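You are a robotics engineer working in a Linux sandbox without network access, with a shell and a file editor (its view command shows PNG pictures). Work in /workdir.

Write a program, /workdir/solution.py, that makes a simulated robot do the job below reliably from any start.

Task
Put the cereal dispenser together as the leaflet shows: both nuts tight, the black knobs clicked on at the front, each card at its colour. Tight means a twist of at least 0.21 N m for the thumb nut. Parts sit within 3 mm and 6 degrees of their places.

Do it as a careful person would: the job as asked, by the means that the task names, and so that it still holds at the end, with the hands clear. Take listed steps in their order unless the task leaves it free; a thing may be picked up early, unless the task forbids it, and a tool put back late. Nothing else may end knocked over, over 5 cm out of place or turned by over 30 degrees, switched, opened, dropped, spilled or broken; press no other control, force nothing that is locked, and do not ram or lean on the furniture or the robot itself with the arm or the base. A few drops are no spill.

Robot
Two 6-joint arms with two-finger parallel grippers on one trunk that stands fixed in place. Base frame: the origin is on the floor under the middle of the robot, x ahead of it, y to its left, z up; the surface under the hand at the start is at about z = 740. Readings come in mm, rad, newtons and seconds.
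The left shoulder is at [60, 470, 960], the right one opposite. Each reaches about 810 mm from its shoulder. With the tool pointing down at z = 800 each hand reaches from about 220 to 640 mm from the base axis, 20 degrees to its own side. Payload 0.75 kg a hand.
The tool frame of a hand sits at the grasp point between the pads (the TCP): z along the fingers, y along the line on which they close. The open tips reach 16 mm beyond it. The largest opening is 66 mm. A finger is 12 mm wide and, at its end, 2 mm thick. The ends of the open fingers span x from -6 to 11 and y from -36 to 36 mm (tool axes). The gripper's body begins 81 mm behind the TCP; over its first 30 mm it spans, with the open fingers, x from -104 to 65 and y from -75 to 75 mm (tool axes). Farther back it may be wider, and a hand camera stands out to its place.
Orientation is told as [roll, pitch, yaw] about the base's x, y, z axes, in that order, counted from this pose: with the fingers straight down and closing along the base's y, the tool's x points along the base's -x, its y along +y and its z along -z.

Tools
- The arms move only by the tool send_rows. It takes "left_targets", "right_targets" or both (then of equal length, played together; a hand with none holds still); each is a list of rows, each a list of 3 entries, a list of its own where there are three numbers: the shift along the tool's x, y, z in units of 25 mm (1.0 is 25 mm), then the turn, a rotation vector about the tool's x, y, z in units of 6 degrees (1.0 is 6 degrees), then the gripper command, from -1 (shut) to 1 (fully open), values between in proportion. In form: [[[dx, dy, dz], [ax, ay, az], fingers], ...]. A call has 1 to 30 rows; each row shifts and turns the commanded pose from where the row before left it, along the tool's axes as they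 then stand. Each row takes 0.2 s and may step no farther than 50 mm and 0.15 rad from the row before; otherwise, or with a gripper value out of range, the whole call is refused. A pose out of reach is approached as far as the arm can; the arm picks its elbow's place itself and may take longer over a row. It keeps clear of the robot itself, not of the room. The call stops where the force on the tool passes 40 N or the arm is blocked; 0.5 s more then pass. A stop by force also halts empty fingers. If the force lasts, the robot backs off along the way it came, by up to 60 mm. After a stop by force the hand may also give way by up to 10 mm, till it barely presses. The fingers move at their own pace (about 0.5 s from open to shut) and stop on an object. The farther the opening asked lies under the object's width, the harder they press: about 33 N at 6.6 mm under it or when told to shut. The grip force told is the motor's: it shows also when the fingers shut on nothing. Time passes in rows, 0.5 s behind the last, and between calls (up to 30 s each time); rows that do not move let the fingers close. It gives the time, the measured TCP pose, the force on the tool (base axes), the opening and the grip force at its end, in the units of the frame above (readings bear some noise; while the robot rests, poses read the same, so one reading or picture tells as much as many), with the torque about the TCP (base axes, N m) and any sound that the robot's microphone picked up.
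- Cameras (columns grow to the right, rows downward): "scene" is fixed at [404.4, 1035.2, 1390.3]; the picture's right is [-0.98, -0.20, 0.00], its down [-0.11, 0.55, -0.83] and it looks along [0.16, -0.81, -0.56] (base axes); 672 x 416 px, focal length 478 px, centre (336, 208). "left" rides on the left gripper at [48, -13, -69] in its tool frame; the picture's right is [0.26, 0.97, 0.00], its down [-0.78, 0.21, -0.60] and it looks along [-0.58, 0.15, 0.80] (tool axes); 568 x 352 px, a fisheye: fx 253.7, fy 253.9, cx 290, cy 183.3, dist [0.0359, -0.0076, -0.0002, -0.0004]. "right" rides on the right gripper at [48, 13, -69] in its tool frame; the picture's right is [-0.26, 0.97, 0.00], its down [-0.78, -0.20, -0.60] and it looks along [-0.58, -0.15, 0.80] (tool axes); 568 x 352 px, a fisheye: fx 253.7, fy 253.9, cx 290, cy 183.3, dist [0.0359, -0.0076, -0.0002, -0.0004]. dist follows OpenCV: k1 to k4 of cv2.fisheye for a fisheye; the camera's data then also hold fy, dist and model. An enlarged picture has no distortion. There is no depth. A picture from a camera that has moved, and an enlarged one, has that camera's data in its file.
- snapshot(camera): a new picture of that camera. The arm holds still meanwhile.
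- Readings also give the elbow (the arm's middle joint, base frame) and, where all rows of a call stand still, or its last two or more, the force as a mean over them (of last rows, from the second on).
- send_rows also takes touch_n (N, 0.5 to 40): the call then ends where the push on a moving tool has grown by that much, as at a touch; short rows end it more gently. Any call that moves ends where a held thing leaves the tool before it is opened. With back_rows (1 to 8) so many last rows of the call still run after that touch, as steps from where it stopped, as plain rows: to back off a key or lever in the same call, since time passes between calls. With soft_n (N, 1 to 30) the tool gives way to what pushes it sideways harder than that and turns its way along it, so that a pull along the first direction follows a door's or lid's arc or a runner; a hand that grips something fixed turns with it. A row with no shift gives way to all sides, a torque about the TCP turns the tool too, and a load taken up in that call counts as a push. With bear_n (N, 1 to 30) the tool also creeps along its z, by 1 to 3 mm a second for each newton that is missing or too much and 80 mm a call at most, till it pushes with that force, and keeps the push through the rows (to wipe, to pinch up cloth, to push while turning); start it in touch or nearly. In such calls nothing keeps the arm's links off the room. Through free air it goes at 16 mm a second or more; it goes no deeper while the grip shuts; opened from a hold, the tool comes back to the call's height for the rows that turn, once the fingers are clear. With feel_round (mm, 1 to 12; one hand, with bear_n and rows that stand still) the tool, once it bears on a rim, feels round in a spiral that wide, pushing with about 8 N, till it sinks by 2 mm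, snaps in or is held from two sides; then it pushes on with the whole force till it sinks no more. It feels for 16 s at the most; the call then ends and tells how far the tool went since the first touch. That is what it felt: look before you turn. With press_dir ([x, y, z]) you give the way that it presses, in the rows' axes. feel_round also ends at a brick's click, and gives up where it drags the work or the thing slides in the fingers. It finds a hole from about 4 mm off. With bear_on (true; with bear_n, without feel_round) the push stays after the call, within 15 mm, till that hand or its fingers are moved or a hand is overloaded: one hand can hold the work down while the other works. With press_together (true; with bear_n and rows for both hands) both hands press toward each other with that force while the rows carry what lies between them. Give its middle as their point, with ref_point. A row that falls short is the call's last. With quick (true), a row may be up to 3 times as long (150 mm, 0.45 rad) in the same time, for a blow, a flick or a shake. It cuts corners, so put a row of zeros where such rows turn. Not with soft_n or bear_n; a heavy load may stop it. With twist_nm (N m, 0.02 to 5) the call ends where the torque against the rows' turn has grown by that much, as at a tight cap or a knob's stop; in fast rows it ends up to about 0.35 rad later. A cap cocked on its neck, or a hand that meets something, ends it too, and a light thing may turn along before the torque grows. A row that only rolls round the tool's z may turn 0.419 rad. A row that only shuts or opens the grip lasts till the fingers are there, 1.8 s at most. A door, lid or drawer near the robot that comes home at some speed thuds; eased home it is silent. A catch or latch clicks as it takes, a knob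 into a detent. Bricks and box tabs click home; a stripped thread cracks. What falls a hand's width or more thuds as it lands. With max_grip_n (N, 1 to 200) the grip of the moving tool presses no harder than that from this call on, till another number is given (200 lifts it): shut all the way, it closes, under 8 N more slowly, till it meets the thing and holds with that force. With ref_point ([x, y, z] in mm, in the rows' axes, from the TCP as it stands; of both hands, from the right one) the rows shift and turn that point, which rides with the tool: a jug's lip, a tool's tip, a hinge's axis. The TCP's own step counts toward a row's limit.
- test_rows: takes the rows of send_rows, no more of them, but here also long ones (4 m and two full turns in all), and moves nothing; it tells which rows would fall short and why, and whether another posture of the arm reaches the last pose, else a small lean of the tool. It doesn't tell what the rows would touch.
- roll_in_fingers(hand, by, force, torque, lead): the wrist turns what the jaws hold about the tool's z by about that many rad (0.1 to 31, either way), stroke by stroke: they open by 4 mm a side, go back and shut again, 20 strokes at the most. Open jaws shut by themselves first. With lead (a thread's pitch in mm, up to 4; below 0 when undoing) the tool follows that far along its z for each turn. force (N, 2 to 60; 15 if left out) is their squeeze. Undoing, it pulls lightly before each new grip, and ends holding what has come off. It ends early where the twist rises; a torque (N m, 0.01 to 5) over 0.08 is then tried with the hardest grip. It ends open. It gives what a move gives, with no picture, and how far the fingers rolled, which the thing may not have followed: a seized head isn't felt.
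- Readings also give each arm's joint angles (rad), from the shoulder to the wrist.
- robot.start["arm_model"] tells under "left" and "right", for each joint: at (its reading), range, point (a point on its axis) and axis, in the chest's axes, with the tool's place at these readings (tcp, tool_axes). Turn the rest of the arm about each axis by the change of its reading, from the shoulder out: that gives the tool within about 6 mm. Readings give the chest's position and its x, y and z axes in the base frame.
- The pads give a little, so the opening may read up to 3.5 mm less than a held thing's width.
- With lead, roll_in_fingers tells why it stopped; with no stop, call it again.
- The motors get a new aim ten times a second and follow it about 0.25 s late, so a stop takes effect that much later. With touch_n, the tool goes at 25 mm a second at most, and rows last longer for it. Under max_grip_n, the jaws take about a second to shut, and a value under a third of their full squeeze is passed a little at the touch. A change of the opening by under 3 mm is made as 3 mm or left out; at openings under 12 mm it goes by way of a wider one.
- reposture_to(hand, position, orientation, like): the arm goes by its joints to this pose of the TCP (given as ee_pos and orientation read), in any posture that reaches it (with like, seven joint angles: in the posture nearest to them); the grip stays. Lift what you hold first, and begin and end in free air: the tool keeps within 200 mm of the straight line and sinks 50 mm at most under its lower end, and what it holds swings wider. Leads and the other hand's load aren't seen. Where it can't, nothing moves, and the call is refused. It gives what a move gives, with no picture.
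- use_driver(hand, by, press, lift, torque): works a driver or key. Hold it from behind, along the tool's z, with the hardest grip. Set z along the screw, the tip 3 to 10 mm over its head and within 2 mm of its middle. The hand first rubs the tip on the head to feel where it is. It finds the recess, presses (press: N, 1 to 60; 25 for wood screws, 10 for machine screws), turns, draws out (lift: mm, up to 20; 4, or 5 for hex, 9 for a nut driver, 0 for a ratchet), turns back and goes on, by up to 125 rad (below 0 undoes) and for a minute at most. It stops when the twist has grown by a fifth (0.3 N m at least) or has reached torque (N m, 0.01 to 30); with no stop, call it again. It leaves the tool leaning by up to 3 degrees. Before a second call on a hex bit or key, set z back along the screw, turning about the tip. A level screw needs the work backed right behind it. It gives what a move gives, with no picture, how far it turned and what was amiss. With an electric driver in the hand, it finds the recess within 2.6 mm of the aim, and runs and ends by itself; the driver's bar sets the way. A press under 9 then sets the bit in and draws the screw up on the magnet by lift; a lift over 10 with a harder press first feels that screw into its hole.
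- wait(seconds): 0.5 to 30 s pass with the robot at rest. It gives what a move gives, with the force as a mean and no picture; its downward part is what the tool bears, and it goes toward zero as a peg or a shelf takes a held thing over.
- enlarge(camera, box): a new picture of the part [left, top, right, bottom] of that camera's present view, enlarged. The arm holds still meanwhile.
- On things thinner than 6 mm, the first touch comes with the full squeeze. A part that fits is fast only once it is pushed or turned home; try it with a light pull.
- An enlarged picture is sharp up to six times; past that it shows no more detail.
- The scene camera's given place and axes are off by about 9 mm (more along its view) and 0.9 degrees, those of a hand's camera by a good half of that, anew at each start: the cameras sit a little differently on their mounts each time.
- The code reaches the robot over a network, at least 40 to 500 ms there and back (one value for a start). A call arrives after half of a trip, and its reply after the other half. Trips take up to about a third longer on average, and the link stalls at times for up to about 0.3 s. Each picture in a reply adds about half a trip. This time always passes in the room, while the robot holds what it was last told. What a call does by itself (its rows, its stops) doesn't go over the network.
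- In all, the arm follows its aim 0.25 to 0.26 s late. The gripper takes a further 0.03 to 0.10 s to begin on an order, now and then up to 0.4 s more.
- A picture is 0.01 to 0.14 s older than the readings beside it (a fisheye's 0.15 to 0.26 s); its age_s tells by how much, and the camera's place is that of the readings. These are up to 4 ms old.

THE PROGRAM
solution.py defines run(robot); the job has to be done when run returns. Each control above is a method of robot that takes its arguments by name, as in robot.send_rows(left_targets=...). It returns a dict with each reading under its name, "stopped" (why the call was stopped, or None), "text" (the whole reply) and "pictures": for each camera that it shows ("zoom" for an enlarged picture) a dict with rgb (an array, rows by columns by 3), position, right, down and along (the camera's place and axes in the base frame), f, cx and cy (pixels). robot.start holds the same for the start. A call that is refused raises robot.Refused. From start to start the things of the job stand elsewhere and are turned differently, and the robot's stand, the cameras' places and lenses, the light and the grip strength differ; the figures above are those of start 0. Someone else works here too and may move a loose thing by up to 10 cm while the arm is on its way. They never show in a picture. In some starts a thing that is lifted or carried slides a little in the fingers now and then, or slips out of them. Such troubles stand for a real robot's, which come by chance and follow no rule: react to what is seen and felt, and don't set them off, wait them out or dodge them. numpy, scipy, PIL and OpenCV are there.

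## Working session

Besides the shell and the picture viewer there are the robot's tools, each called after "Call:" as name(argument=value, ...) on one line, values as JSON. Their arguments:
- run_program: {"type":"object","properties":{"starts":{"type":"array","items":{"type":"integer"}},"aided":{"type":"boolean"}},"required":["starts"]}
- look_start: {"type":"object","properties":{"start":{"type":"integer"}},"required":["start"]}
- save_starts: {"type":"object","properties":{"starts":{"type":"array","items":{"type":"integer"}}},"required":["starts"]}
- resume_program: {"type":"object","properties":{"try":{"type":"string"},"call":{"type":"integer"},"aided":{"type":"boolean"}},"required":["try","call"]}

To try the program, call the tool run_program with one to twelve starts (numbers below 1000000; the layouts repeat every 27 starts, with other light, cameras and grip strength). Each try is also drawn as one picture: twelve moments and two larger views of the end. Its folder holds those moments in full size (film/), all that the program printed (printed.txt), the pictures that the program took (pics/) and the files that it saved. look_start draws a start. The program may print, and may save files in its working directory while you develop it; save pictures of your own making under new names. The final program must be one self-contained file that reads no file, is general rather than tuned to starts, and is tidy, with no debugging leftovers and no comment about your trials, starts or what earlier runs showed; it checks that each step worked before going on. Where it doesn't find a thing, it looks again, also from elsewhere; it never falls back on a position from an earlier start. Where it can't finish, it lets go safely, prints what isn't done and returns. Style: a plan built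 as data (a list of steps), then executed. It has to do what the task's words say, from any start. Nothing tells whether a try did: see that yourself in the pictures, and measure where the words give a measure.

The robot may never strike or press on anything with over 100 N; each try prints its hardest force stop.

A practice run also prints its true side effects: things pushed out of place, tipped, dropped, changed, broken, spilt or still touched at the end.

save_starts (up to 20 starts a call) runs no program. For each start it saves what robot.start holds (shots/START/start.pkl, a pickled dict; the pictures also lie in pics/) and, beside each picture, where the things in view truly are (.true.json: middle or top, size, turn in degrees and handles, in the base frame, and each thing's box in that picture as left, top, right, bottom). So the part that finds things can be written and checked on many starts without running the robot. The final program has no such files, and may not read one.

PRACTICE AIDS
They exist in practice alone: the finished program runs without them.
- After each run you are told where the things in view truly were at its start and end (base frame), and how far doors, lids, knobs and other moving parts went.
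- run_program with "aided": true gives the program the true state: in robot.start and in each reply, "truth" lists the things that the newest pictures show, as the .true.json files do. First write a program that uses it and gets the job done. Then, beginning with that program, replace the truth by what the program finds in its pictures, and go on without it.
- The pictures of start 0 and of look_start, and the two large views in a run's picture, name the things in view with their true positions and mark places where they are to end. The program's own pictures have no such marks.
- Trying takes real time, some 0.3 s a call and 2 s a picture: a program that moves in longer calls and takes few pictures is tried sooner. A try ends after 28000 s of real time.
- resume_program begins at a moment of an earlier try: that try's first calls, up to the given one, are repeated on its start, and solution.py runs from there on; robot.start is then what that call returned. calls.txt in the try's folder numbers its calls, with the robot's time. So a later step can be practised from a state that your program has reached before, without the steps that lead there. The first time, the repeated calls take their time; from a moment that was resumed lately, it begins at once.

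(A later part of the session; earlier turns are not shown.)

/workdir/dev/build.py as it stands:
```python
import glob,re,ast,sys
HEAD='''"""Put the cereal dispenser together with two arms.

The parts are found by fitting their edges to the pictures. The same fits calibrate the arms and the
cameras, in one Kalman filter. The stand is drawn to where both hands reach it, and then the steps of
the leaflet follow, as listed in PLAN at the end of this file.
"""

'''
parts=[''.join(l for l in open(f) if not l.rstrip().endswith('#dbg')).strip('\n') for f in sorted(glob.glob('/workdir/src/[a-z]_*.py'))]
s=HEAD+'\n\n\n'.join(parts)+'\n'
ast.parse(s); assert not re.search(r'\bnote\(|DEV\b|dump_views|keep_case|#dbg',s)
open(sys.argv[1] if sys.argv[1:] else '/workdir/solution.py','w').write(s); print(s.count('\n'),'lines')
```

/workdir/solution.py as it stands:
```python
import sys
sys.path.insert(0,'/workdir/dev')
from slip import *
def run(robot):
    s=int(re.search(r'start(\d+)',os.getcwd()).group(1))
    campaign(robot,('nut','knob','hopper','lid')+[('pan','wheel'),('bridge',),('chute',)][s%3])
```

```bash
cd /workdir && python3 dev/build.py && for s in 108 109 110 111 112 113 114 115 116 117 118 119; do echo "== $s"; grep -h "DROP\|SAY\|FAILED\|ERROR" runs/054_start$s/log.txt | cut -c1-200 | head -40; done
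```

```text
3143 lines
== 108
[313 570s 599w] DROP pan row 4/37 from [431. 604. 848.] to ([424.0, 611.0, 749.0], 31.0, 0, [740.0, 758.0])
[313 570s 599w] SAY crumb pan in its recess dropped
[568 909s 1010w] DROP nut row 9/14 from [ 427. -115.  923.] to ([404.0, -82.0, 762.0], -67.0, 3, [753.0, 771.0])
[568 909s 1010w] SAY first thumb nut on its stud dropped
[576 921s 1033w] SAY first thumb nut on its stud the nut is out of reach
[578 932s 1040w] SAY first thumb nut on its stud the nut is out of reach
[580 935s 1042w] SAY first thumb nut on its stud the nut is out of reach
[580 935s 1042w] FAILED 7 first thumb nut on its stud
[594 956s 1066w] DROP nut row 11/15 from [449. 116. 922.] to ([383.0, 290.0, 773.0], -95.0, 0, [765.0, 780.0])
[594 956s 1066w] SAY second thumb nut on its stud dropped
[838 1370s 1517w] DROP wheel row 10/27 from [359. 119. 955.] to ([289.0, 103.0, 20.0], 167.0, 90, [-9.0, 50.0])
[838 1370s 1517w] SAY first wheel in its chute dropped
[920 1520s 1670w] SAY first wheel in its chute the wheel was not found again
[920 1520s 1670w] FAILED 13 first wheel in its chute
== 109
[54 115s 153w] SAY stand within reach the bridge has been moved
[418 613s 735w] SAY right card in its slot the card didn't go into its place
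[457 664s 796w] DROP bridge row 10/34 from [511. 267. 873.] to ([513.0, 271.0, 766.0], 31.0, 8, [740.0, 793.0])
[457 664s 796w] SAY bridge on the posts dropped
[485 696s 832w] SAY bridge on the posts the bridge is out of reach
[487 701s 836w] SAY bridge on the posts the bridge is out of reach
[489 704s 838w] SAY bridge on the posts the bridge is out of reach
[489 704s 838w] FAILED 6 bridge on the posts
== 110
[414 656s 720w] DROP nut row 8/15 from [ 384. -190.  890.] to ([366.0, -203.0, 747.0], 22.0, 0, [740.0, 755.0])
[414 656s 720w] SAY first thumb nut on its stud dropped
[510 780s 874w] DROP nut row 14/39 from [ 184.  220. 1040.] to ([287.0, 167.0, 747.0], 141.0, 0, [740.0, 755.0])
[510 780s 874w] SAY second thumb nut on its stud dropped
[578 898s 1008w] DROP chute row 9/16 from [ 519. -111.  932.] to ([538.0, -122.0, 782.0], 90.0, 0, [740.0, 824.0])
[578 898s 1008w] SAY first chute in the bridge dropped
[639 986s 1114w] DROP chute row 8/16 from [539. -14. 920.] to ([563.0, -35.0, 782.0], 93.0, 0, [740.0, 824.0])
[639 986s 1114w] SAY second chute in the bridge dropped
[762 1165s 1319w] SAY second wheel in its chute the wheel has been moved
[815 1246s 1412w] DROP knob row 6/41 from [ 413. -418.  910.] to ([324.0, 221.0, 751.0], 8.0, 0, [740.0, 762.0])
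[815 1246s 1412w] SAY first knob clicked on dropped
[995 1599s 1868w] DROP knob row 11/52 from [ 297.  249. 1053.] to ([459.0, 158.0, 756.0], 75.0, 90, [736.0, 776.0])
[995 1599s 1868w] SAY second knob clicked on dropped
[1132 1851s 2188w] DROP hopper row 11/24 from [525. 191. 975.] to ([478.0, 281.0, 787.0], 18.0, 72, [726.0, 848.0])
[1132 1851s 2188w] SAY first hopper on its chute dropped
[1240 2012s 2369w] DROP hopper row 9/19 from [ 565. -199.  966.] to ([577.0, -221.0, 789.0], 58.0, 0, [740.0, 838.0])
[1240 2012s 2369w] SAY second hopper on its chute dropped
[1305 2104s 2473w] DROP lid row 4/27 from [390. 385. 884.] to ([386.0, 385.0, 756.0], 69.0, 0, [740.0, 772.0])
[1305 2104s 2473w] SAY first lid on its hopper dropped
[1370 2192s 2582w] DROP lid row 6/28 from [ 489. -373.  922.] to ([481.0, -378.0, 756.0], -153.0, 0, [740.0, 772.0])
[1370 2192s 2582w] SAY second lid on its hopper dropped
== 111
[228 414s 460w] DROP pan row 9/43 from [573. 283. 905.] to ([574.0, 300.0, 749.0], 48.0, 0, [740.0, 758.0])
[228 414s 460w] SAY crumb pan in its recess dropped
[410 681s 780w] DROP nut row 5/15 from [ 326. -239.  878.] to ([310.0, -257.0, 747.0], 69.0, 0, [740.0, 755.0])
[410 681s 780w] SAY first thumb nut on its stud dropped
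[462 759s 867w] DROP nut row 11/57 from [ 252.  169. 1021.] to ([329.0, -6.0, 747.0], -118.0, 0, [740.0, 755.0])
[462 759s 867w] SAY second thumb nut on its stud dropped
[486 821s 944w] SAY second thumb nut on its stud no grip serves to right the nut
[488 830s 949w] SAY second thumb nut on its stud no grip serves to right the nut
[490 832s 951w] SAY second thumb nut on its stud no grip serves to right the nut
[490 832s 951w] FAILED 8 second thumb nut on its stud
[577 955s 1099w] DROP wheel row 5/19 from [ 391. -312.  881.] to ([371.0, -291.0, 760.0], -2.0, 90, [740.0, 780.0])
[577 955s 1099w] SAY first wheel in its chute dropped
[642 1044s 1193w] DROP wheel row 11/24 from [555. 274. 928.] to ([500.0, 311.0, 760.0], 100.0, 90, [731.0, 790.0])
[642 1044s 1193w] SAY second wheel in its chute dropped
[706 1139s 1300w] DROP knob row 9/40 from [ 467. -355.  907.] to ([460.0, 242.0, 751.0], -132.0, 0, [740.0, 762.0])
[706 1139s 1300w] SAY first knob clicked on dropped
[821 1329s 1545w] DROP knob row 8/55 from [413. 266. 973.] to ([630.0, 260.0, 756.0], -69.0, 90, [736.0, 776.0])
[821 1329s 1545w] SAY second knob clicked on dropped
[843 1391s 1620w] SAY second knob clicked on no grip serves to right the knob
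[845 1399s 1625w] SAY second knob clicked on no grip serves to right the knob
[847 1401s 1627w] SAY second knob clicked on no grip serves to right the knob
[847 1401s 1627w] FAILED 16 second knob clicked on
[863 1426s 1653w] DROP hopper row 11/21 from [ 560. -156.  969.] to ([538.0, -314.0, 788.0], -50.0, 90, [740.0, 836.0])
[863 1426s 1653w] SAY first hopper on its chute dropped
[1027 1792s 2037w] SAY first hopper on its chute the hopper was not found again
[1027 1792s 2037w] FAILED 17 first hopper on its chute
== 112
[430 669s 759w] DROP bridge row 6/22 from [ 526. -225.  867.] to ([524.0, -256.0, 746.0], -161.0, 0, [740.0, 752.0])
[430 669s 759w] SAY bridge on the posts dropped
[492 744s 845w] DROP nut row 5/27 from [300. 146. 877.] to ([292.0, 149.0, 747.0], -116.0, 0, [740.0, 755.0])
[492 744s 845w] SAY first thumb nut on its stud dropped
[513 783s 883w] SAY first thumb nut on its stud the left arm stopped: stopped in row 6 (left hand): the held thing left the tool; the commanded pose is now the measured one
[536 828s 927w] SAY first thumb nut on its stud the left arm stopped: stopped in row 5 (left hand): the held thing left the tool; the commanded pose is now the measured one
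[624 951s 1070w] DROP nut row 10/15 from [ 398. -164.  897.] to ([372.0, -176.0, 747.0], -124.0, 0, [740.0, 755.0])
[624 951s 1070w] SAY second thumb nut on its stud dropped
[644 993s 1119w] SAY second thumb nut on its stud the fingers missed the nut
[659 1024s 1156w] SAY second thumb nut on its stud the nut has been moved
[680 1082s 1212w] SAY second thumb nut on its stud the fingers missed the nut
[696 1105s 1238w] SAY second thumb nut on its stud the right arm stopped: stopped in row 8 (right hand): the held thing left the tool; the commanded pose is now the measured one
[725 1166s 1307w] SAY second thumb nut on its stud the fingers missed the nut
[725 1166s 1307w] FAILED 8 second thumb nut on its stud
[887 1391s 1577w] DROP knob row 13/60 from [ 399.  391. 1027.] to ([563.0, 351.0, 751.0], -54.0, 0, [740.0, 762.0])
[887 1391s 1577w] SAY first knob clicked on dropped
[972 1512s 1759w] DROP knob row 11/41 from [ 445. -418.  908.] to ([563.0, 351.0, 751.0], -54.0, 0, [740.0, 762.0])
[972 1512s 1759w] SAY second knob clicked on dropped
[1123 1773s 2097w] DROP hopper row 12/28 from [467. 179. 971.] to ([427.0, 291.0, 789.0], -180.0, 0, [740.0, 838.0])
[1123 1773s 2097w] SAY first hopper on its chute dropped
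[1148 1817s 2144w] SAY first hopper on its chute the hopper has been moved
[1174 1854s 2182w] SAY first hopper on its chute the hopper has been moved
[1208 1904s 2228w] SAY first hopper on its chute the fingers missed the hopper
[1237 1945s 2270w] SAY first hopper on its chute the hopper has been moved
[1237 1945s 2270w] FAILED 17 first hopper on its chute
== 113
[457 775s 872w] DROP nut row 7/25 from [ 291. -247.  878.] to ([273.0, -260.0, 747.0], 99.0, 0, [740.0, 755.0])
[457 775s 872w] SAY first thumb nut on its stud dropped
[465 789s 891w] SAY first thumb nut on its stud the nut is out of reach
[467 799s 898w] SAY first thumb nut on its stud the nut is out of reach
[469 802s 901w] SAY first thumb nut on its stud the nut is out of reach
[469 802s 901w] FAILED 7 first thumb nut on its stud
[486 828s 925w] DROP nut row 4/16 from [264. 108. 866.] to ([261.0, 107.0, 747.0], -81.0, 0, [740.0, 755.0])
[486 828s 925w] SAY second thumb nut on its stud dropped
[541 918s 1027w] DROP chute row 12/20 from [411. 101. 956.] to ([235.0, 148.0, 769.0], 170.0, 90, [740.0, 798.0])
[541 918s 1027w] SAY first chute in the bridge dropped
[555 950s 1061w] SAY first chute in the bridge no grip serves to right the chute
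[557 955s 1064w] SAY first chute in the bridge no grip serves to right the chute
[559 958s 1066w] SAY first chute in the bridge no grip serves to right the chute
[559 958s 1066w] FAILED 11 first chute in the bridge
== 114
[192 333s 380w] DROP pan row 5/19 from [289. -99. 904.] to ([283.0, -103.0, 749.0], -91.0, 0, [740.0, 758.0])
[192 333s 380w] SAY crumb pan in its recess dropped
[336 539s 615w] SAY bridge on the posts the fingers didn't get down round the bridge
[398 630s 721w] DROP nut row 9/15 from [ 405. -172.  894.] to ([388.0, -181.0, 747.0], -71.0, 0, [740.0, 755.0])
[398 630s 721w] SAY first thumb nut on its stud dropped
[473 742s 853w] DROP nut row 13/39 from [ 208.  222. 1040.] to ([311.0, 212.0, 7.0], 109.0, 0, [0.0, 15.0])
[473 742s 853w] SAY second thumb nut on its stud dropped
[494 788s 912w] SAY second thumb nut on its stud no grip serves to right the nut
[496 799s 919w] SAY second thumb nut on its stud no grip serves to right the nut
[498 801s 921w] SAY second thumb nut on its stud no grip serves to right the nut
[498 801s 921w] FAILED 8 second thumb nut on its stud
[577 910s 1050w] DROP wheel row 5/22 from [293. 148. 921.] to ([375.0, 493.0, 760.0], 64.0, 90, [740.0, 780.0])
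[577 910s 1050w] SAY first wheel in its chute dropped
[681 1036s 1197w] DROP wheel row 4/21 from [ 326. -349.  872.] to ([292.0, -422.0, 760.0], 89.0, 90, [740.0, 780.0])
[681 1036s 1197w] SAY second wheel in its chute dropped
[746 1125s 1299w] DROP knob row 8/53 from [388. 267. 980.] to ([448.0, 207.0, 751.0], -116.0, 180, [740.0, 762.0])
[746 1125s 1299w] SAY first knob clicked on dropped
[893 1378s 1619w] DROP knob row 8/41 from [ 522. -408.  903.] to ([509.0, -410.0, 751.0], -87.0, 0, [740.0, 762.0])
[893 1378s 1619w] SAY second knob clicked on dropped
[981 1502s 1804w] DROP hopper row 11/20 from [ 542. -170.  969.] to ([474.0, -227.0, 787.0], -125.0, 72, [726.0, 848.0])
[981 1502s 1804w] SAY first hopper on its chute dropped
[1064 1634s 1958w] DROP hopper row 13/20 from [ 440.   56. 1068.] to ([485.0, 172.0, 788.0], 60.0, 90, [740.0, 836.0])
[1064 1634s 1958w] SAY second hopper on its chute dropped
[1085 1676s 2006w] SAY second hopper on its chute the hopper is out of reach
[1087 1681s 2009w] SAY second hopper on its chute the hopper is out of reach
[1089 1683s 2011w] SAY second hopper on its chute the hopper is out of reach
[1089 1683s 2011w] FAILED 18 second hopper on its chute
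== 115
[344 590s 679w] DROP bridge row 10/30 from [485. 397. 937.] to ([462.0, 421.0, 752.0], 62.0, 4, [740.0, 765.0])
[344 590s 679w] SAY bridge on the posts dropped
[429 732s 829w] DROP nut row 9/15 from [384. 161. 895.] to ([384.0, 201.0, 753.0], -57.0, 90, [734.0, 772.0])
[429 732s 829w] SAY first thumb nut on its stud dropped
[495 863s 972w] SAY first thumb nut on its stud the left arm stopped: stopped in row 10 (left hand): the held thing left the tool; the commanded pose is now the measured one
[606 1068s 1193w] DROP nut row 6/41 from [255. -61. 916.] to ([251.0, -56.0, 747.0], -80.0, 0, [740.0, 755.0])
[606 1068s 1193w] SAY second thumb nut on its stud dropped
[625 1106s 1228w] SAY second thumb nut on its stud the right arm stopped: stopped in row 6 (right hand): the held thing left the tool; the commanded pose is now the measured one
[859 1487s 1661w] DROP knob row 10/51 from [ 331. -218. 1030.] to ([394.0, 411.0, 751.0], 77.0, 0, [740.0, 762.0])
[859 1487s 1661w] SAY first knob clicked on dropped
[992 1891s 2141w] SAY first knob clicked on the knob has been moved
[1093 2188s 2465w] SAY first knob clicked on the knob has been moved
[1095 2197s 2470w] SAY first knob clicked on no grip serves to right the knob
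[1097 2200s 2472w] SAY first knob clicked on no grip serves to right the knob
[1099 2202s 2474w] SAY first knob clicked on no grip serves to right the knob
[1099 2202s 2474w] FAILED 15 first knob clicked on
[1136 2270s 2539w] DROP knob row 6/32 from [279.  14. 911.] to ([275.0, 20.0, 751.0], 38.0, 0, [740.0, 762.0])
[1136 2270s 2539w] SAY second knob clicked on dropped
[1216 2409s 2715w] DROP hopper row 9/32 from [ 346. -191.  939.] to ([349.0, -181.0, 789.0], -8.0, 69, [726.0, 851.0])
[1216 2409s 2715w] SAY first hopper on its chute dropped
[1308 2577s 2908w] DROP hopper row 8/16 from [556.  84. 962.] to ([579.0, 135.0, 789.0], -2.0, 0, [740.0, 838.0])
[1308 2577s 2908w] SAY second hopper on its chute dropped
[1375 2686s 3039w] DROP lid row 13/34 from [ 519. -192.  991.] to ([519.0, -224.0, 756.0], -61.0, 0, [740.0, 772.0])
[1375 2686s 3039w] SAY first lid on its hopper dropped
[1429 2764s 3129w] SAY first lid on its hopper the lid doesn't sit in its place
[1445 2797s 3156w] SAY first lid on its hopper the fingers didn't get down round the lid
[1455 2814s 3173w] SAY first lid on its hopper the fingers didn't get down round the lid
[1467 2843s 3199w] SAY first lid on its hopper the fingers didn't get down round the lid
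[1467 2843s 3199w] FAILED 19 first lid on its hopper
[1485 2870s 3231w] DROP lid row 4/32 from [587. 478. 863.] to ([578.0, 482.0, 756.0], -90.0, 0, [740.0, 772.0])
[1485 2870s 3231w] SAY second lid on its hopper dropped
== 116
[276 484s 521w] SAY crumb pan in its recess the left arm stopped: stopped in row 6 (left hand): the held thing left the tool; the commanded pose is now the measured one
[445 732s 817w] DROP nut row 5/15 from [ 338. -197.  873.] to ([322.0, -211.0, 747.0], -109.0, 0, [740.0, 755.0])
[445 732s 817w] SAY first thumb nut on its stud dropped
[510 828s 928w] DROP nut row 5/44 from [322.  84. 910.] to ([325.0, 80.0, 747.0], -72.0, 0, [740.0, 755.0])
[510 828s 928w] SAY second thumb nut on its stud dropped
[558 907s 1019w] SAY first chute in the bridge the chute has shifted in the fingers
[566 922s 1035w] DROP chute row 9/22 from [467. 414. 877.] to ([484.0, 313.0, 769.0], 113.0, 90, [740.0, 798.0])
[566 922s 1035w] SAY first chute in the bridge dropped
[650 1073s 1194w] DROP chute row 13/19 from [459. -69. 970.] to ([450.0, 55.0, 875.0], -90.0, 0, [833.0, 917.0])
[650 1073s 1194w] SAY second chute in the bridge dropped
[834 1375s 1525w] DROP knob row 6/52 from [456. 208. 921.] to ([462.0, 200.0, 751.0], 60.0, 0, [740.0, 762.0])
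[834 1375s 1525w] SAY first knob clicked on dropped
[915 1508s 1715w] DROP knob row 14/60 from [ 312. -336. 1039.] to ([404.0, -61.0, 888.0], -89.0, 90, [865.0, 910.0])
[915 1508s 1715w] SAY second knob clicked on dropped
[1079 1822s 2116w] DROP hopper row 12/21 from [472. 188. 994.] to ([470.0, 213.0, 789.0], -1.0, 0, [740.0, 838.0])
[1079 1822s 2116w] SAY first hopper on its chute dropped
[1146 1917s 2223w] DROP hopper row 14/19 from [ 463.  -72. 1005.] to ([451.0, 54.0, 958.0], -1.0, 0, [909.0, 1007.0])
[1146 1917s 2223w] SAY second hopper on its chute dropped
[1232 2075s 2388w] DROP lid row 6/51 from [310. 231. 947.] to ([317.0, 227.0, 756.0], 90.0, 0, [740.0, 772.0])
[1232 2075s 2388w] SAY first lid on its hopper dropped
[1283 2165s 2486w] DROP lid row 9/28 from [ 654. -308.  950.] to ([670.0, -336.0, 756.0], 116.0, 0, [740.0, 772.0])
[1283 2165s 2486w] SAY second lid on its hopper dropped
== 117
[245 450s 499w] DROP pan row 5/25 from [ 482. -355.  907.] to ([475.0, -357.0, 749.0], 105.0, 0, [740.0, 758.0])
[245 450s 499w] SAY crumb pan in its recess dropped
[424 707s 807w] DROP nut row 9/13 from [323. 123. 868.] to ([317.0, 126.0, 775.0], -108.0, 1, [767.0, 782.0])
[424 707s 807w] SAY first thumb nut on its stud dropped
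[531 898s 1022w] DROP nut row 6/18 from [ 429. -431.  869.] to ([364.0, -441.0, 747.0], -137.0, 180, [740.0, 755.0])
[531 898s 1022w] SAY second thumb nut on its stud dropped
[617 1067s 1211w] SAY second thumb nut on its stud the right arm stopped: stopped in row 1 (right hand): the held thing left the tool; the commanded pose is now the measured one
[798 1392s 1565w] DROP wheel row 5/21 from [ 389. -218.  886.] to ([372.0, -236.0, 760.0], -80.0, 90, [740.0, 780.0])
[798 1392s 1565w] SAY first wheel in its chute dropped
[873 1500s 1689w] DROP wheel row 5/17 from [519. 254. 887.] to ([515.0, 283.0, 760.0], -104.0, 90, [740.0, 780.0])
[873 1500s 1689w] SAY second wheel in its chute dropped
[932 1588s 1786w] DROP knob row 10/52 from [ 400.  250. 1025.] to ([634.0, 46.0, 756.0], 148.0, 90, [736.0, 776.0])
[932 1588s 1786w] SAY first knob clicked on dropped
[997 1734s 1952w] SAY first knob clicked on the knob has been moved
[1024 1812s 2038w] SAY first knob clicked on the knob has been moved
[1065 1941s 2163w] SAY first knob clicked on the fingers missed the knob
[1094 2013s 2240w] SAY first knob clicked on the knob has been moved
[1094 2013s 2240w] FAILED 15 first knob clicked on
[1112 2046s 2270w] DROP knob row 13/50 from [ 351. -273. 1067.] to ([634.0, 46.0, 756.0], 148.0, 90, [736.0, 776.0])
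[1112 2046s 2270w] SAY second knob clicked on dropped
[1260 2308s 2599w] DROP hopper row 7/20 from [442. 295. 945.] to ([422.0, 435.0, 787.0], 124.0, 72, [726.0, 848.0])
[1260 2308s 2599w] SAY first hopper on its chute dropped
[1329 2481s 2767w] SAY first hopper on its chute the hopper has been moved
[1366 2569s 2859w] SAY first hopper on its chute the hopper has been moved
[1368 2574s 2862w] SAY first hopper on its chute no grip serves to right the hopper
[1370 2576s 2863w] SAY first hopper on its chute no grip serves to right the hopper
[1372 2579s 2865w] SAY first hopper on its chute no grip serves to right the hopper
[1372 2579s 2865w] FAILED 17 first hopper on its chute
== 118
[229 396s 458w] SAY stand within reach no clear way was found
[231 399s 460w] SAY stand within reach no clear way was found
[233 402s 462w] SAY stand within reach no clear way was found
[233 402s 462w] FAILED 1 stand within reach
== 119
[417 770s 821w] DROP nut row 7/16 from [ 372. -263.  879.] to ([316.0, -324.0, 771.0], -123.0, 0, [764.0, 779.0])
[417 770s 821w] SAY first thumb nut on its stud dropped
[558 1043s 1114w] DROP nut row 12/16 from [438. 130. 922.] to ([418.0, 96.0, 864.0], 22.0, 0, [857.0, 872.0])
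[558 1043s 1114w] SAY second thumb nut on its stud dropped
[617 1237s 1321w] SAY second thumb nut on its stud the nut has been moved
[619 1247s 1326w] SAY second thumb nut on its stud no grip serves to right the nut
[621 1250s 1328w] SAY second thumb nut on its stud no grip serves to right the nut
[623 1253s 1330w] SAY second thumb nut on its stud no grip serves to right the nut
[623 1253s 1330w] FAILED 8 second thumb nut on its stud
[640 1279s 1356w] DROP chute row 10/24 from [ 450. -341.  950.] to ([407.0, -433.0, 776.0], 172.0, 90, [740.0, 813.0])
[640 1279s 1356w] SAY first chute in the bridge dropped
[666 1338s 1413w] SAY first chute in the bridge the fingers missed the chute
[754 1561s 1650w] SAY first chute in the bridge the chute was not found again
[754 1561s 1650w] FAILED 11 first chute in the bridge
```

```bash
cd /workdir && cat src/n_steps.py src/k_stand.py
```

```text
# ------------------------------------------------------------------------------------------------
# The steps, and the plan.
# ------------------------------------------------------------------------------------------------

LEFT, RIGHT, MIDDLE = -1, 1, 0


def seated(w, kind, side):
    """The part of this kind that is in its place on this side of the stand."""
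    stand = w.of(STAND)[0]
    parts = (thing for thing in w.of(kind) if kind.count == 1 or apply(inv(stand.T), thing.middle)[0] * side > 0)
    return next((thing for thing in parts if thing.done or thing is stand), None)


def seat_for(w, kind, side):
    """Where a part belongs. It is told in the axes of the stand, from the part that it sits on."""
    on, where, *sizes = {
        PAN: (STAND, (0, AXIS, 7), 7, 1.0, 1.2),
        CARD: (STAND, (side * STATION, SLOT, 8), 12, 0.5),
        BRIDGE: (STAND, (0, AXIS, POST_TOP), STUD_TOP - POST_TOP, 0.6),
        NUT: (STAND, (side * POST, AXIS, BRIDGE_TOP + THREAD), STUD_TOP - BRIDGE_TOP - THREAD, 0.1),
        CHUTE: (BRIDGE, (side * STATION, 0, CHUTE_FOOT - POST_TOP), 24, 0.5),
        WHEEL: (CHUTE, (0, -PADDLES, 35), 49, 1.5, 10.0),
        KNOB: (CHUTE, (0, -PADDLES - SHAFT / 2 + SOCKET, 55), SOCKET, 0.5),
        HOPPER: (CHUTE, (0, 0, 76), 8, 0.5),
        LID: (HOPPER, (0, 0, 98 - 7.7), 7.7, 1.5),
    }[kind]
    base = seated(w, on, side)
    turn = round(yaw_of(inv(base.T) @ w.of(STAND)[0].T) / (math.pi / 2)) * math.pi / 2
    return Seat(base, pose(R=rz(turn)) @ pose(where, rx(math.pi / 2 * (kind is KNOB))), *sizes)


def next_part(w, kind):
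    """The part of this kind to fit next, and its seat: in the order and on the sides that are easiest on the whole."""
    parts = sorted((thing for thing in w.of(kind) if not thing.done), key=lambda thing: thing.parent is None)
    seats = [seat_for(w, kind, side) for side in ((LEFT, RIGHT) if kind.count > 1 else (MIDDLE,)) if not seated(w, kind, side)]
    if len(parts) == 1:
        return parts[0], seats[0]
    ways = {thing: holds(w, thing)[:120] for thing in parts}

    def effort(thing, seat):
        direct = [way[0] for way in seating_ways(w, thing, ways[thing], seat)]
        return min(direct + [9 + norm(thing.middle - seat.T[:3, 3]) / 500])

    def in_all(order, places):
        with supposing(order[0], places[0].T):
            second = effort(order[1], places[1])
        return effort(order[0], places[0]) + second

    orders = [parts] if parts[0].parent else [parts, parts[::-1]]
    order, places = min(itertools.product(orders, [seats, seats[::-1]]), key=lambda choice: in_all(*choice))
    return order[0], places[0]


def fit_part(w, kind):
    insert(w, *fetch(w, *next_part(w, kind)))


def fit_knob(w):
    knob, seat = next_part(w, KNOB)
    clear_behind(w, seat)
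    click_on(w, *fetch(w, knob, seat))


def tighten_nut(w, side):
    print(f"A thumb nut is tight with {tighten(w, seated(w, NUT, side)):.2f} N m.")


def shades(w, things, points):
    """The colours at these points of each thing, on a scale that brightness shifts evenly."""
    middle = np.mean([apply(thing.T, spot).mean(0) for thing, spot in zip(things, points)], 0)
    views = [zoom(w, None, middle, 110)]
    for arm in sorted(w.arms, key=lambda arm: norm(arm.shoulder - middle)):
        if not arm.held and watch(w, arm, middle):
            views = observe(w, list(dict.fromkeys(things)), middle, 100, [arm, None])[1]
            break
    for view in filter(None, views):
        colours = [w.recall(view).colour(apply(thing.T, spot), thing.body, w.bodies([thing]))
                   for thing, spot in zip(things, points)]
        if all(colour is not None for colour in colours):
            note("colours", things[0].kind.name, view_name(w, view), *colours)  #dbg
            return np.log(np.array(colours) + 22)
    raise Trouble(f"the colours on the {things[0].kind.name} were not seen")


def match_cards(w):
    """Learn on which side of the stand each card belongs, from its colour and those of the labels."""
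    across = np.linspace(-25, 25, 13)
    face = np.array(list(itertools.product(across, (-2.1, 2.1), (26, 30, 34, 38))))
    label = np.array(list(itertools.product(across, (-65.3,), (7.5, 9, 11, 13, 14.5))))
    cards = shades(w, w.of(CARD), [face, face])
    labels = shades(w, w.of(STAND) * 2, [label + (side * STATION, 0, 0) for side in (LEFT, RIGHT)])
    differences = [pair[0] - pair[1] - 0.7 * (pair[0] - pair[1]).mean() for pair in (cards, labels)]
    note("card differences", *differences)  #dbg
    w.cards = dict(zip((LEFT, RIGHT), w.of(CARD)[::1 if differences[0] @ differences[1] > 0 else -1]))


def fit_card(w, side):
    insert(w, *fetch(w, w.cards[side], seat_for(w, CARD, side)))


def clear_hands(w):
    for arm in sorted(w.arms, key=lambda arm: -arm.T[2, 3]):
        travel(w, arm, parked(arm))


def look_over(w):
    """With the hands away, see that the parts which show are still in their places."""
    clear_hands(w)
    stand = w.of(STAND)[0]
    parts = [thing for thing in w.riding(stand) if thing.kind in (BRIDGE, LID)]
    w.loosen(stand, ON_TABLE[0], 0.4 * ON_TABLE[1])
    for thing in parts:
        w.loosen(thing, 1.0, 1.0)
    cameras = [None] + [arm for arm in w.arms if watch(w, arm, stand.middle + 120 * UP)]
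    matches = observe(w, [stand, *parts], stand.middle + 90 * UP, 190, cameras)[0][1:]
    note("last look", np.round(matches, 2), *[(offset(t, t.seat) * [1, 1, 1, 57, 57, 57]).round(1) for t in parts])  #dbg
    clear_hands(w)
    for thing, match in zip(parts, matches):
        if match < SEEN or not is_seated(thing, thing.seat):
            raise Trouble(f"the {thing.kind.name} was not seen in its place")


def recover(w, trouble):
    """Get the hands out of whatever went wrong, and find again what has slipped out of them."""
    failed, w.trying = [w.trying] if w.trying else [], None
    for arm in w.arms:
        arm.rest()
        thing = arm.held
        if thing and holding(arm, thing.grip):
            failed.append((thing, arm, thing.grip))
            continue
        arm.held = None
        if arm.opening < 1:
            arm.grip(min(WIDE, arm.width + 16))
        if thing:
            w.rest(thing, thing.T, 3, 3).missing = True
    for thing, *hold in () if isinstance(trouble, Moved) else failed:
        thing.failed += (tuple(hold),)
    for thing in w.things:
        if thing.missing:
            find_again(w, thing, fallen=True)
    for thing in w.things:
        set_upright(w, thing)


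@dataclass
class Step:
    name: str
    action: object
    details: tuple = ()


def both(name, action):
    return [Step(f"{word} {name}", action, (side,)) for word, side in (("left", LEFT), ("right", RIGHT))]


def two(name, action, *details):
    return [Step(f"{word} {name}", action, details) for word in ("first", "second")]


PLAN = [
    Step("finding the parts", survey),
    Step("stand within reach", bring_stand),
    Step("crumb pan in its recess", fit_part, (PAN,)),
    Step("telling the cards' colours", match_cards),
    *both("card in its slot", fit_card),
    Step("bridge on the posts", fit_part, (BRIDGE,)),
    *two("thumb nut on its stud", fit_part, NUT),
    *both("thumb nut tight", tighten_nut),
    *two("chute in the bridge", fit_part, CHUTE),
    *two("wheel in its chute", fit_part, WHEEL),
    *two("knob clicked on", fit_knob),
    *two("hopper on its chute", fit_part, HOPPER),
    *two("lid on its hopper", fit_part, LID),
    Step("last look, with the hands clear", look_over),
]


def perform(w, step):
    """Do a step, trying again after trouble. Tells whether it is done."""
    last = None
    for _ in range(12):
        try:
            if last:
                recover(w, last)
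            step.action(w, *step.details)
            return True
        except (Trouble, w.robot.Refused, np.linalg.LinAlgError) as trouble:
            print(f"{step.name}: {trouble}")
            last = trouble
            note("TROUBLE", step.name, trouble)  #dbg
    return False


def give_up(w):
    """Let go of things safely, and take the hands away."""
    for action in (empty_hands, clear_hands):
        perform(w, Step("letting go", action))


def run(robot):
    w = World(robot)
    for k, step in enumerate(PLAN):
        if not perform(w, step):
            give_up(w)
            print("Not done: " + "; ".join(step.name for step in PLAN[k:]))
            return
    print("The cereal dispenser is put together.")
# ------------------------------------------------------------------------------------------------
# Bringing the stand within reach of both hands. It is too heavy to lift, so it is drawn by its posts.
# ------------------------------------------------------------------------------------------------

HOME = np.array([430.0, 0.0, -math.pi / 2])      # x, y and yaw
HOME_PLAY = np.array([14.0, 18.0, 4 * DEG])
TRAIL = 230.0       # how far behind the drawn post the stand pivots


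def post_of(states, k):
    """Where a post is, for stands at (x, y, yaw), as complex numbers."""
    return states[..., 0] + 1j * states[..., 1] + np.exp(1j * states[..., 2]) * (k * POST + 1j * AXIS)


def trailing(states, k, goals, steps):
    """The stand's (x, y, yaw) while a post is drawn straight to each goal, and the angle to the pull at first."""
    start = post_of(states, k)[..., None]
    way, share = goals[..., None] - start, np.linspace(0, 1, steps)
    first = wrap(states[..., 2:] + (k < 0) * math.pi - np.angle(way))
    yaw = states[..., 2:] + 2 * np.arctan(np.tan(first / 2) * np.exp(-np.abs(way) * share / TRAIL)) - first
    centre = start + way * share - np.exp(1j * yaw) * (k * POST + 1j * AXIS)
    return np.stack([centre.real, centre.imag, yaw], -1), np.abs(first[..., 0])


def from_home(states):
    return np.abs(np.concatenate([states[..., :2] - HOME[:2], wrap(states[..., 2:] - HOME[2])], -1)) / HOME_PLAY


class Obstacles:
    """Which things, as bits, a stand at some (x, y, yaw) would come near. Bit 0 is for the table's edge."""
    GRID, TURNS = Grid(5.0), 60

    def __init__(self, w, stand, things):
        blank = np.zeros(self.GRID.size, np.int32)
        self.bits = np.array([self.GRID.paint(blank + 1, w.table, 0)] * self.TURNS)
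        margins = [np.clip(gap(stand.footprint, thing.footprint) - 8, -4, 18) for thing in things]
        edges = [np.array(side) for side in zip(w.table, np.roll(w.table, 1, 0))]
        nearby = [(edge, -30, 1) for edge in edges] + [(t.footprint, m, 2 << k) for k, (t, m) in enumerate(zip(things, margins))]
        for turn, bits in enumerate(self.bits):
            for polygon, margin, bit in nearby:
                corners = rect(143 + margin, 65 + margin, 0) @ rz(turn * math.pi / self.TURNS).T
                bits |= self.GRID.paint(blank.copy(), (polygon[:, None] + corners[:, :2]).reshape(-1, 2), bit)

    def __call__(self, states):
        cells = self.GRID.cells(states)
        return self.bits[np.rint(states[..., 2] / math.pi * self.TURNS).astype(int) % self.TURNS, cells[..., 0], cells[..., 1]]


def frees(w, stand, state, things):
    """Whether these things could be taken with the stand at this (x, y, yaw)."""
    with supposing(stand, on_table(*state)):
        return all(can_take(w, thing) for thing in things)


def plan_drags(w, stand, fixed, ruled_out, hemmed=()):
    """Drags that bring the stand home with little to clear away: (post, states on the way, things in the way), or None.

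    The first frees the things that are hemmed in, and is unlike those ruled out, which are given as (post, last state)."""
    things = [thing for thing in w.things if thing is not stand and thing.parent is None]
    obstacles = Obstacles(w, stand, things)
    barred, at_first = (1 + sum(2 << k for k, thing in enumerate(things) if thing in some) for some in (fixed, hemmed))
    shoulders = np.array([complex(*arm.shoulder[:2]) for arm in w.arms])
    steps = (np.array([50, 100, 170])[:, None] * np.exp(2j * math.pi * np.arange(16) / 16)).ravel()
    beside_home = (np.array([-8, 0, 25])[:, None] + 1j * np.array([0, -12, 12, -28, 28, -50, 50, -80, 80, -120, 120])).ravel()
    states, costs, plans = np.array([[*stand.T[:2, 3], yaw_of(stand.T)]]), np.zeros(1), [[]]
    met, best = obstacles(HOME[None]) & ~barred, (math.inf, None)
    for depth in range(9):
        options = []
        for k in (-1, 1):
            posts = post_of(states, k)[:, None]
            goals = np.hstack([posts + steps, posts * 0 + post_of(HOME, k) + beside_home])
            paths, angles = trailing(states[:, None], k, goals, 14)
            far = np.maximum(np.abs(goals[..., None] - shoulders), np.abs(posts[..., None] - shoulders)).min(-1)
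            bits = np.bitwise_or.reduce(obstacles(paths[:, :, 1:]), axis=2)
            turns, lengths = np.abs(paths[:, :, -1, 2] - paths[:, :, 0, 2]), np.abs(goals - posts)
            good = (far < 705) & (bits & barred == 0) & (turns < 1.1) & (lengths > 8) & ((angles < 2.0) | (lengths < 40))
            for post, state in ruled_out if depth == 0 else ():
                good &= (post != k) | (np.abs(np.angle((goals - posts) * np.conj(post_of(state, k) - posts))) > 0.6)
            if hemmed and depth == 0:
                good &= bits & at_first == 0
                good[good] = [frees(w, stand, path[-1], hemmed) for path in paths[good]]
            cost = costs[:, None] + 1 + lengths / 400 + np.maximum(0, far - 640) / 100 + np.maximum(0, angles - 1.7)
            options.append((np.nonzero(good)[0], np.full(good.sum(), k), paths[good], bits[good], cost[good]))
        source, post, paths, bits, cost = (np.concatenate(column) for column in zip(*options))
        ends, met_now = paths[:, -1], met[source] | bits
        total = cost + 2.0 * np.bitwise_count(met_now)
        miss = from_home(ends).max(1)
        left = sum(np.abs(post_of(ends, k) - post_of(HOME, k)) for k in (-1, 1)) / 150 + np.abs(wrap(ends[:, 2] - HOME[2]))
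        order = np.argsort(total + np.where(miss < 0.75, 0.3 * miss, 1 + left))
        order = order[np.sort(np.unique(np.rint(ends[order] / [14, 14, 0.1]), axis=0, return_index=True)[1])][:300]
        plans = [plans[source[i]] + [(post[i], paths[i], bits[i])] for i in order]
        states, costs, met = ends[order], cost[order], met_now[order]
        arrived = [(total[i] + 0.3 * miss[i], plan) for i, plan in zip(order, plans) if miss[i] < 0.75]
        best = min([best] + arrived, key=lambda option: option[0])
        if not len(order) or total[order].min() + 1 > best[0]:
            break
    return best[1] and [(k, path, [thing for i, thing in enumerate(things) if bits & (2 << i)]) for k, path, bits in best[1]]


def way_to_drag(w, stand, k, states, gone=()):
    """How a hand can draw the stand by a post through these (x, y, yaw), or some: (arm, grip, path), or None."""
    poses, options = [on_table(*state) for state in states], []
    rooms = {arm: Room(w, arm, gone=[stand, *gone], alone=True) for arm in w.arms}
    for cost, arm, grip in each_hold(w, stand, gone):
        if apply(grip.pose, PAD)[0] * k > 0:
            path = [arm.solve(shifted(T @ grip.pose, 2 * UP), SPARE) for T in poses]
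            count = next((i for i, q in enumerate(path) if q is None or np.abs(q - path[max(0, i - 1)]).max() > 0.5
                          or (i % 2 and not rooms[arm].clear(q, grip.opening))), len(path))
            last = taking(arm, poses[count - 1], grip) if count > 3 else None
            if last is not None:
                ends = [T @ grip.pose for T in (poses[0], poses[count - 1])]
                across = unit(ends[1][:3, 3] - ends[0][:3, 3]) @ ends[0][:3, 1]      # a pull along the fingers may slip
                options.append((cost + last + len(path) - count - 3 * abs(across), arm, grip, path[:count]))
    return cheapest(options)[0][1:] if options else None


def make_way(w, stand, k, states, swept):
    """Set aside a thing that keeps the hands from this drag. Tells whether that could be done."""
    for thing in loose_near(w, stand, 200):
        if way := way_to_drag(w, stand, k, states, [thing]):
            points = np.vstack([part for q in way[2] for part in Room(w, way[0]).points(q, WIDE)])
            if set_aside(w, thing, [*swept, points[points[:, 2] < TABLE + TALLEST + 10, :2]]):
                return True
    return False


def drag(w, stand, arm, grip, path):
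    """Take hold of a post and draw the stand along the path."""
    make_room(w, arm, path[::3] + path[-1:])
    approach(w, arm, stand, grip)
    note("drag", arm.side, len(path), grip.tilt, arm.tool(path[0])[:2, 3].round(), arm.tool(path[-1])[:2, 3].round())  #dbg
    length = apart(arm.tool(path[0]), arm.tool(path[-1]))[0]
    lag = np.zeros(3)
    for piece in np.array_split(path[1:], min(len(path) - 1, 1 + length // 30)) + [path[-1:]]:
        ahead = [arm.solve(shifted(arm.tool(q), lag)) for q in piece]
        if any(q is None for q in ahead) or arm.follow(ahead, 50, learn=False, start=arm.goal) or not holding(arm, grip):
            break
        lag = np.clip(lag + 0.8 * (arm.tool(piece[-1]) - arm.T)[:3, 3] * [1, 1, 0], -25, 25)
        note("  dragging", (twist_of(arm.T @ inv(arm.tool(piece[-1])), arm.T[:3, 3]) * [1, 1, 1, 57, 57, 57]).round(1), lag.round(), arm.force, arm.width)  #dbg
    slipped = 0.0 if holding(arm, grip) else 35.0
    arm.follow([arm.q], 30, learn=False, start=arm.goal)
    T = arm.T @ inv(grip.pose)
    T = blend(T, stand.T, min(0.7, slipped / (1 + apart(T, stand.T)[0])))
    arm.grip(grip.opening)
    note("  let go", (twist_of(arm.T @ inv(T @ grip.pose), arm.T[:3, 3]) * [1, 1, 1, 57, 57, 57]).round(1))  #dbg
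    w.rest(stand, T, 6 + slipped / 3, 0.5)
    w.loosen(stand, 0, 5 * ON_TABLE[1], stand.T @ pose(apply(grip.pose, PAD) * [1, 1, 0]))
    slide(arm, shifted(arm.T, grip.lift * UP), 80, learn=False)
    if observe(w, [stand], stand.middle, 190, [None, arm], starts=64)[0][0] < 0.45:
        find_again(w, stand)
    note("dragged to", stand.T[:2, 3], round(yaw_of(stand.T) / DEG, 1), "hand said", T[:2, 3], round(yaw_of(T) / DEG, 1))  #dbg


def bring_stand(w):
    stand = w.of(STAND)[0]
    fixed, stuck, ruled_out = w.of(LEAFLET) + w.of(RACK), [], []
    for _ in range(40):
        held = [arm.held for arm in w.arms if arm.held]
        if from_home(np.array([*stand.T[:2, 3], yaw_of(stand.T)])).max() < 1:
            return
        drags = plan_drags(w, stand, fixed + stuck, ruled_out) or plan_drags(w, stand, fixed, ruled_out, stuck)
        if not drags:
            raise Trouble("no way was found to bring the stand within reach")
        note("drags", *[(int(k), (path[-1] * [1, 1, 57]).round(), [t.kind.name for t in things]) for k, path, things in drags])  #dbg
        k, states, in_the_way = drags[0]
        swept = [[apply(on_table(*state), rect(143 + more, 65 + more, 0))[:, :2] for _, path, _ in drags for state in path[1:]]
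                 for more in (15, 8)]
        if held or in_the_way:
            thing = max(held or in_the_way, key=lambda thing: thing.kind.shape.radius)
            if not (free_up(w, thing, swept[0]) and any(set_aside(w, thing, polygons) for polygons in swept)):
                stuck.append(thing)
        elif way := way_to_drag(w, stand, k, states):
            drag(w, stand, *way)
            stuck, ruled_out = [thing for thing in stuck if not can_take(w, thing)], []
        elif not make_way(w, stand, k, states, swept[0]):
            ruled_out.append((k, states[-1]))
    raise Trouble("the stand didn't get to its place")
```

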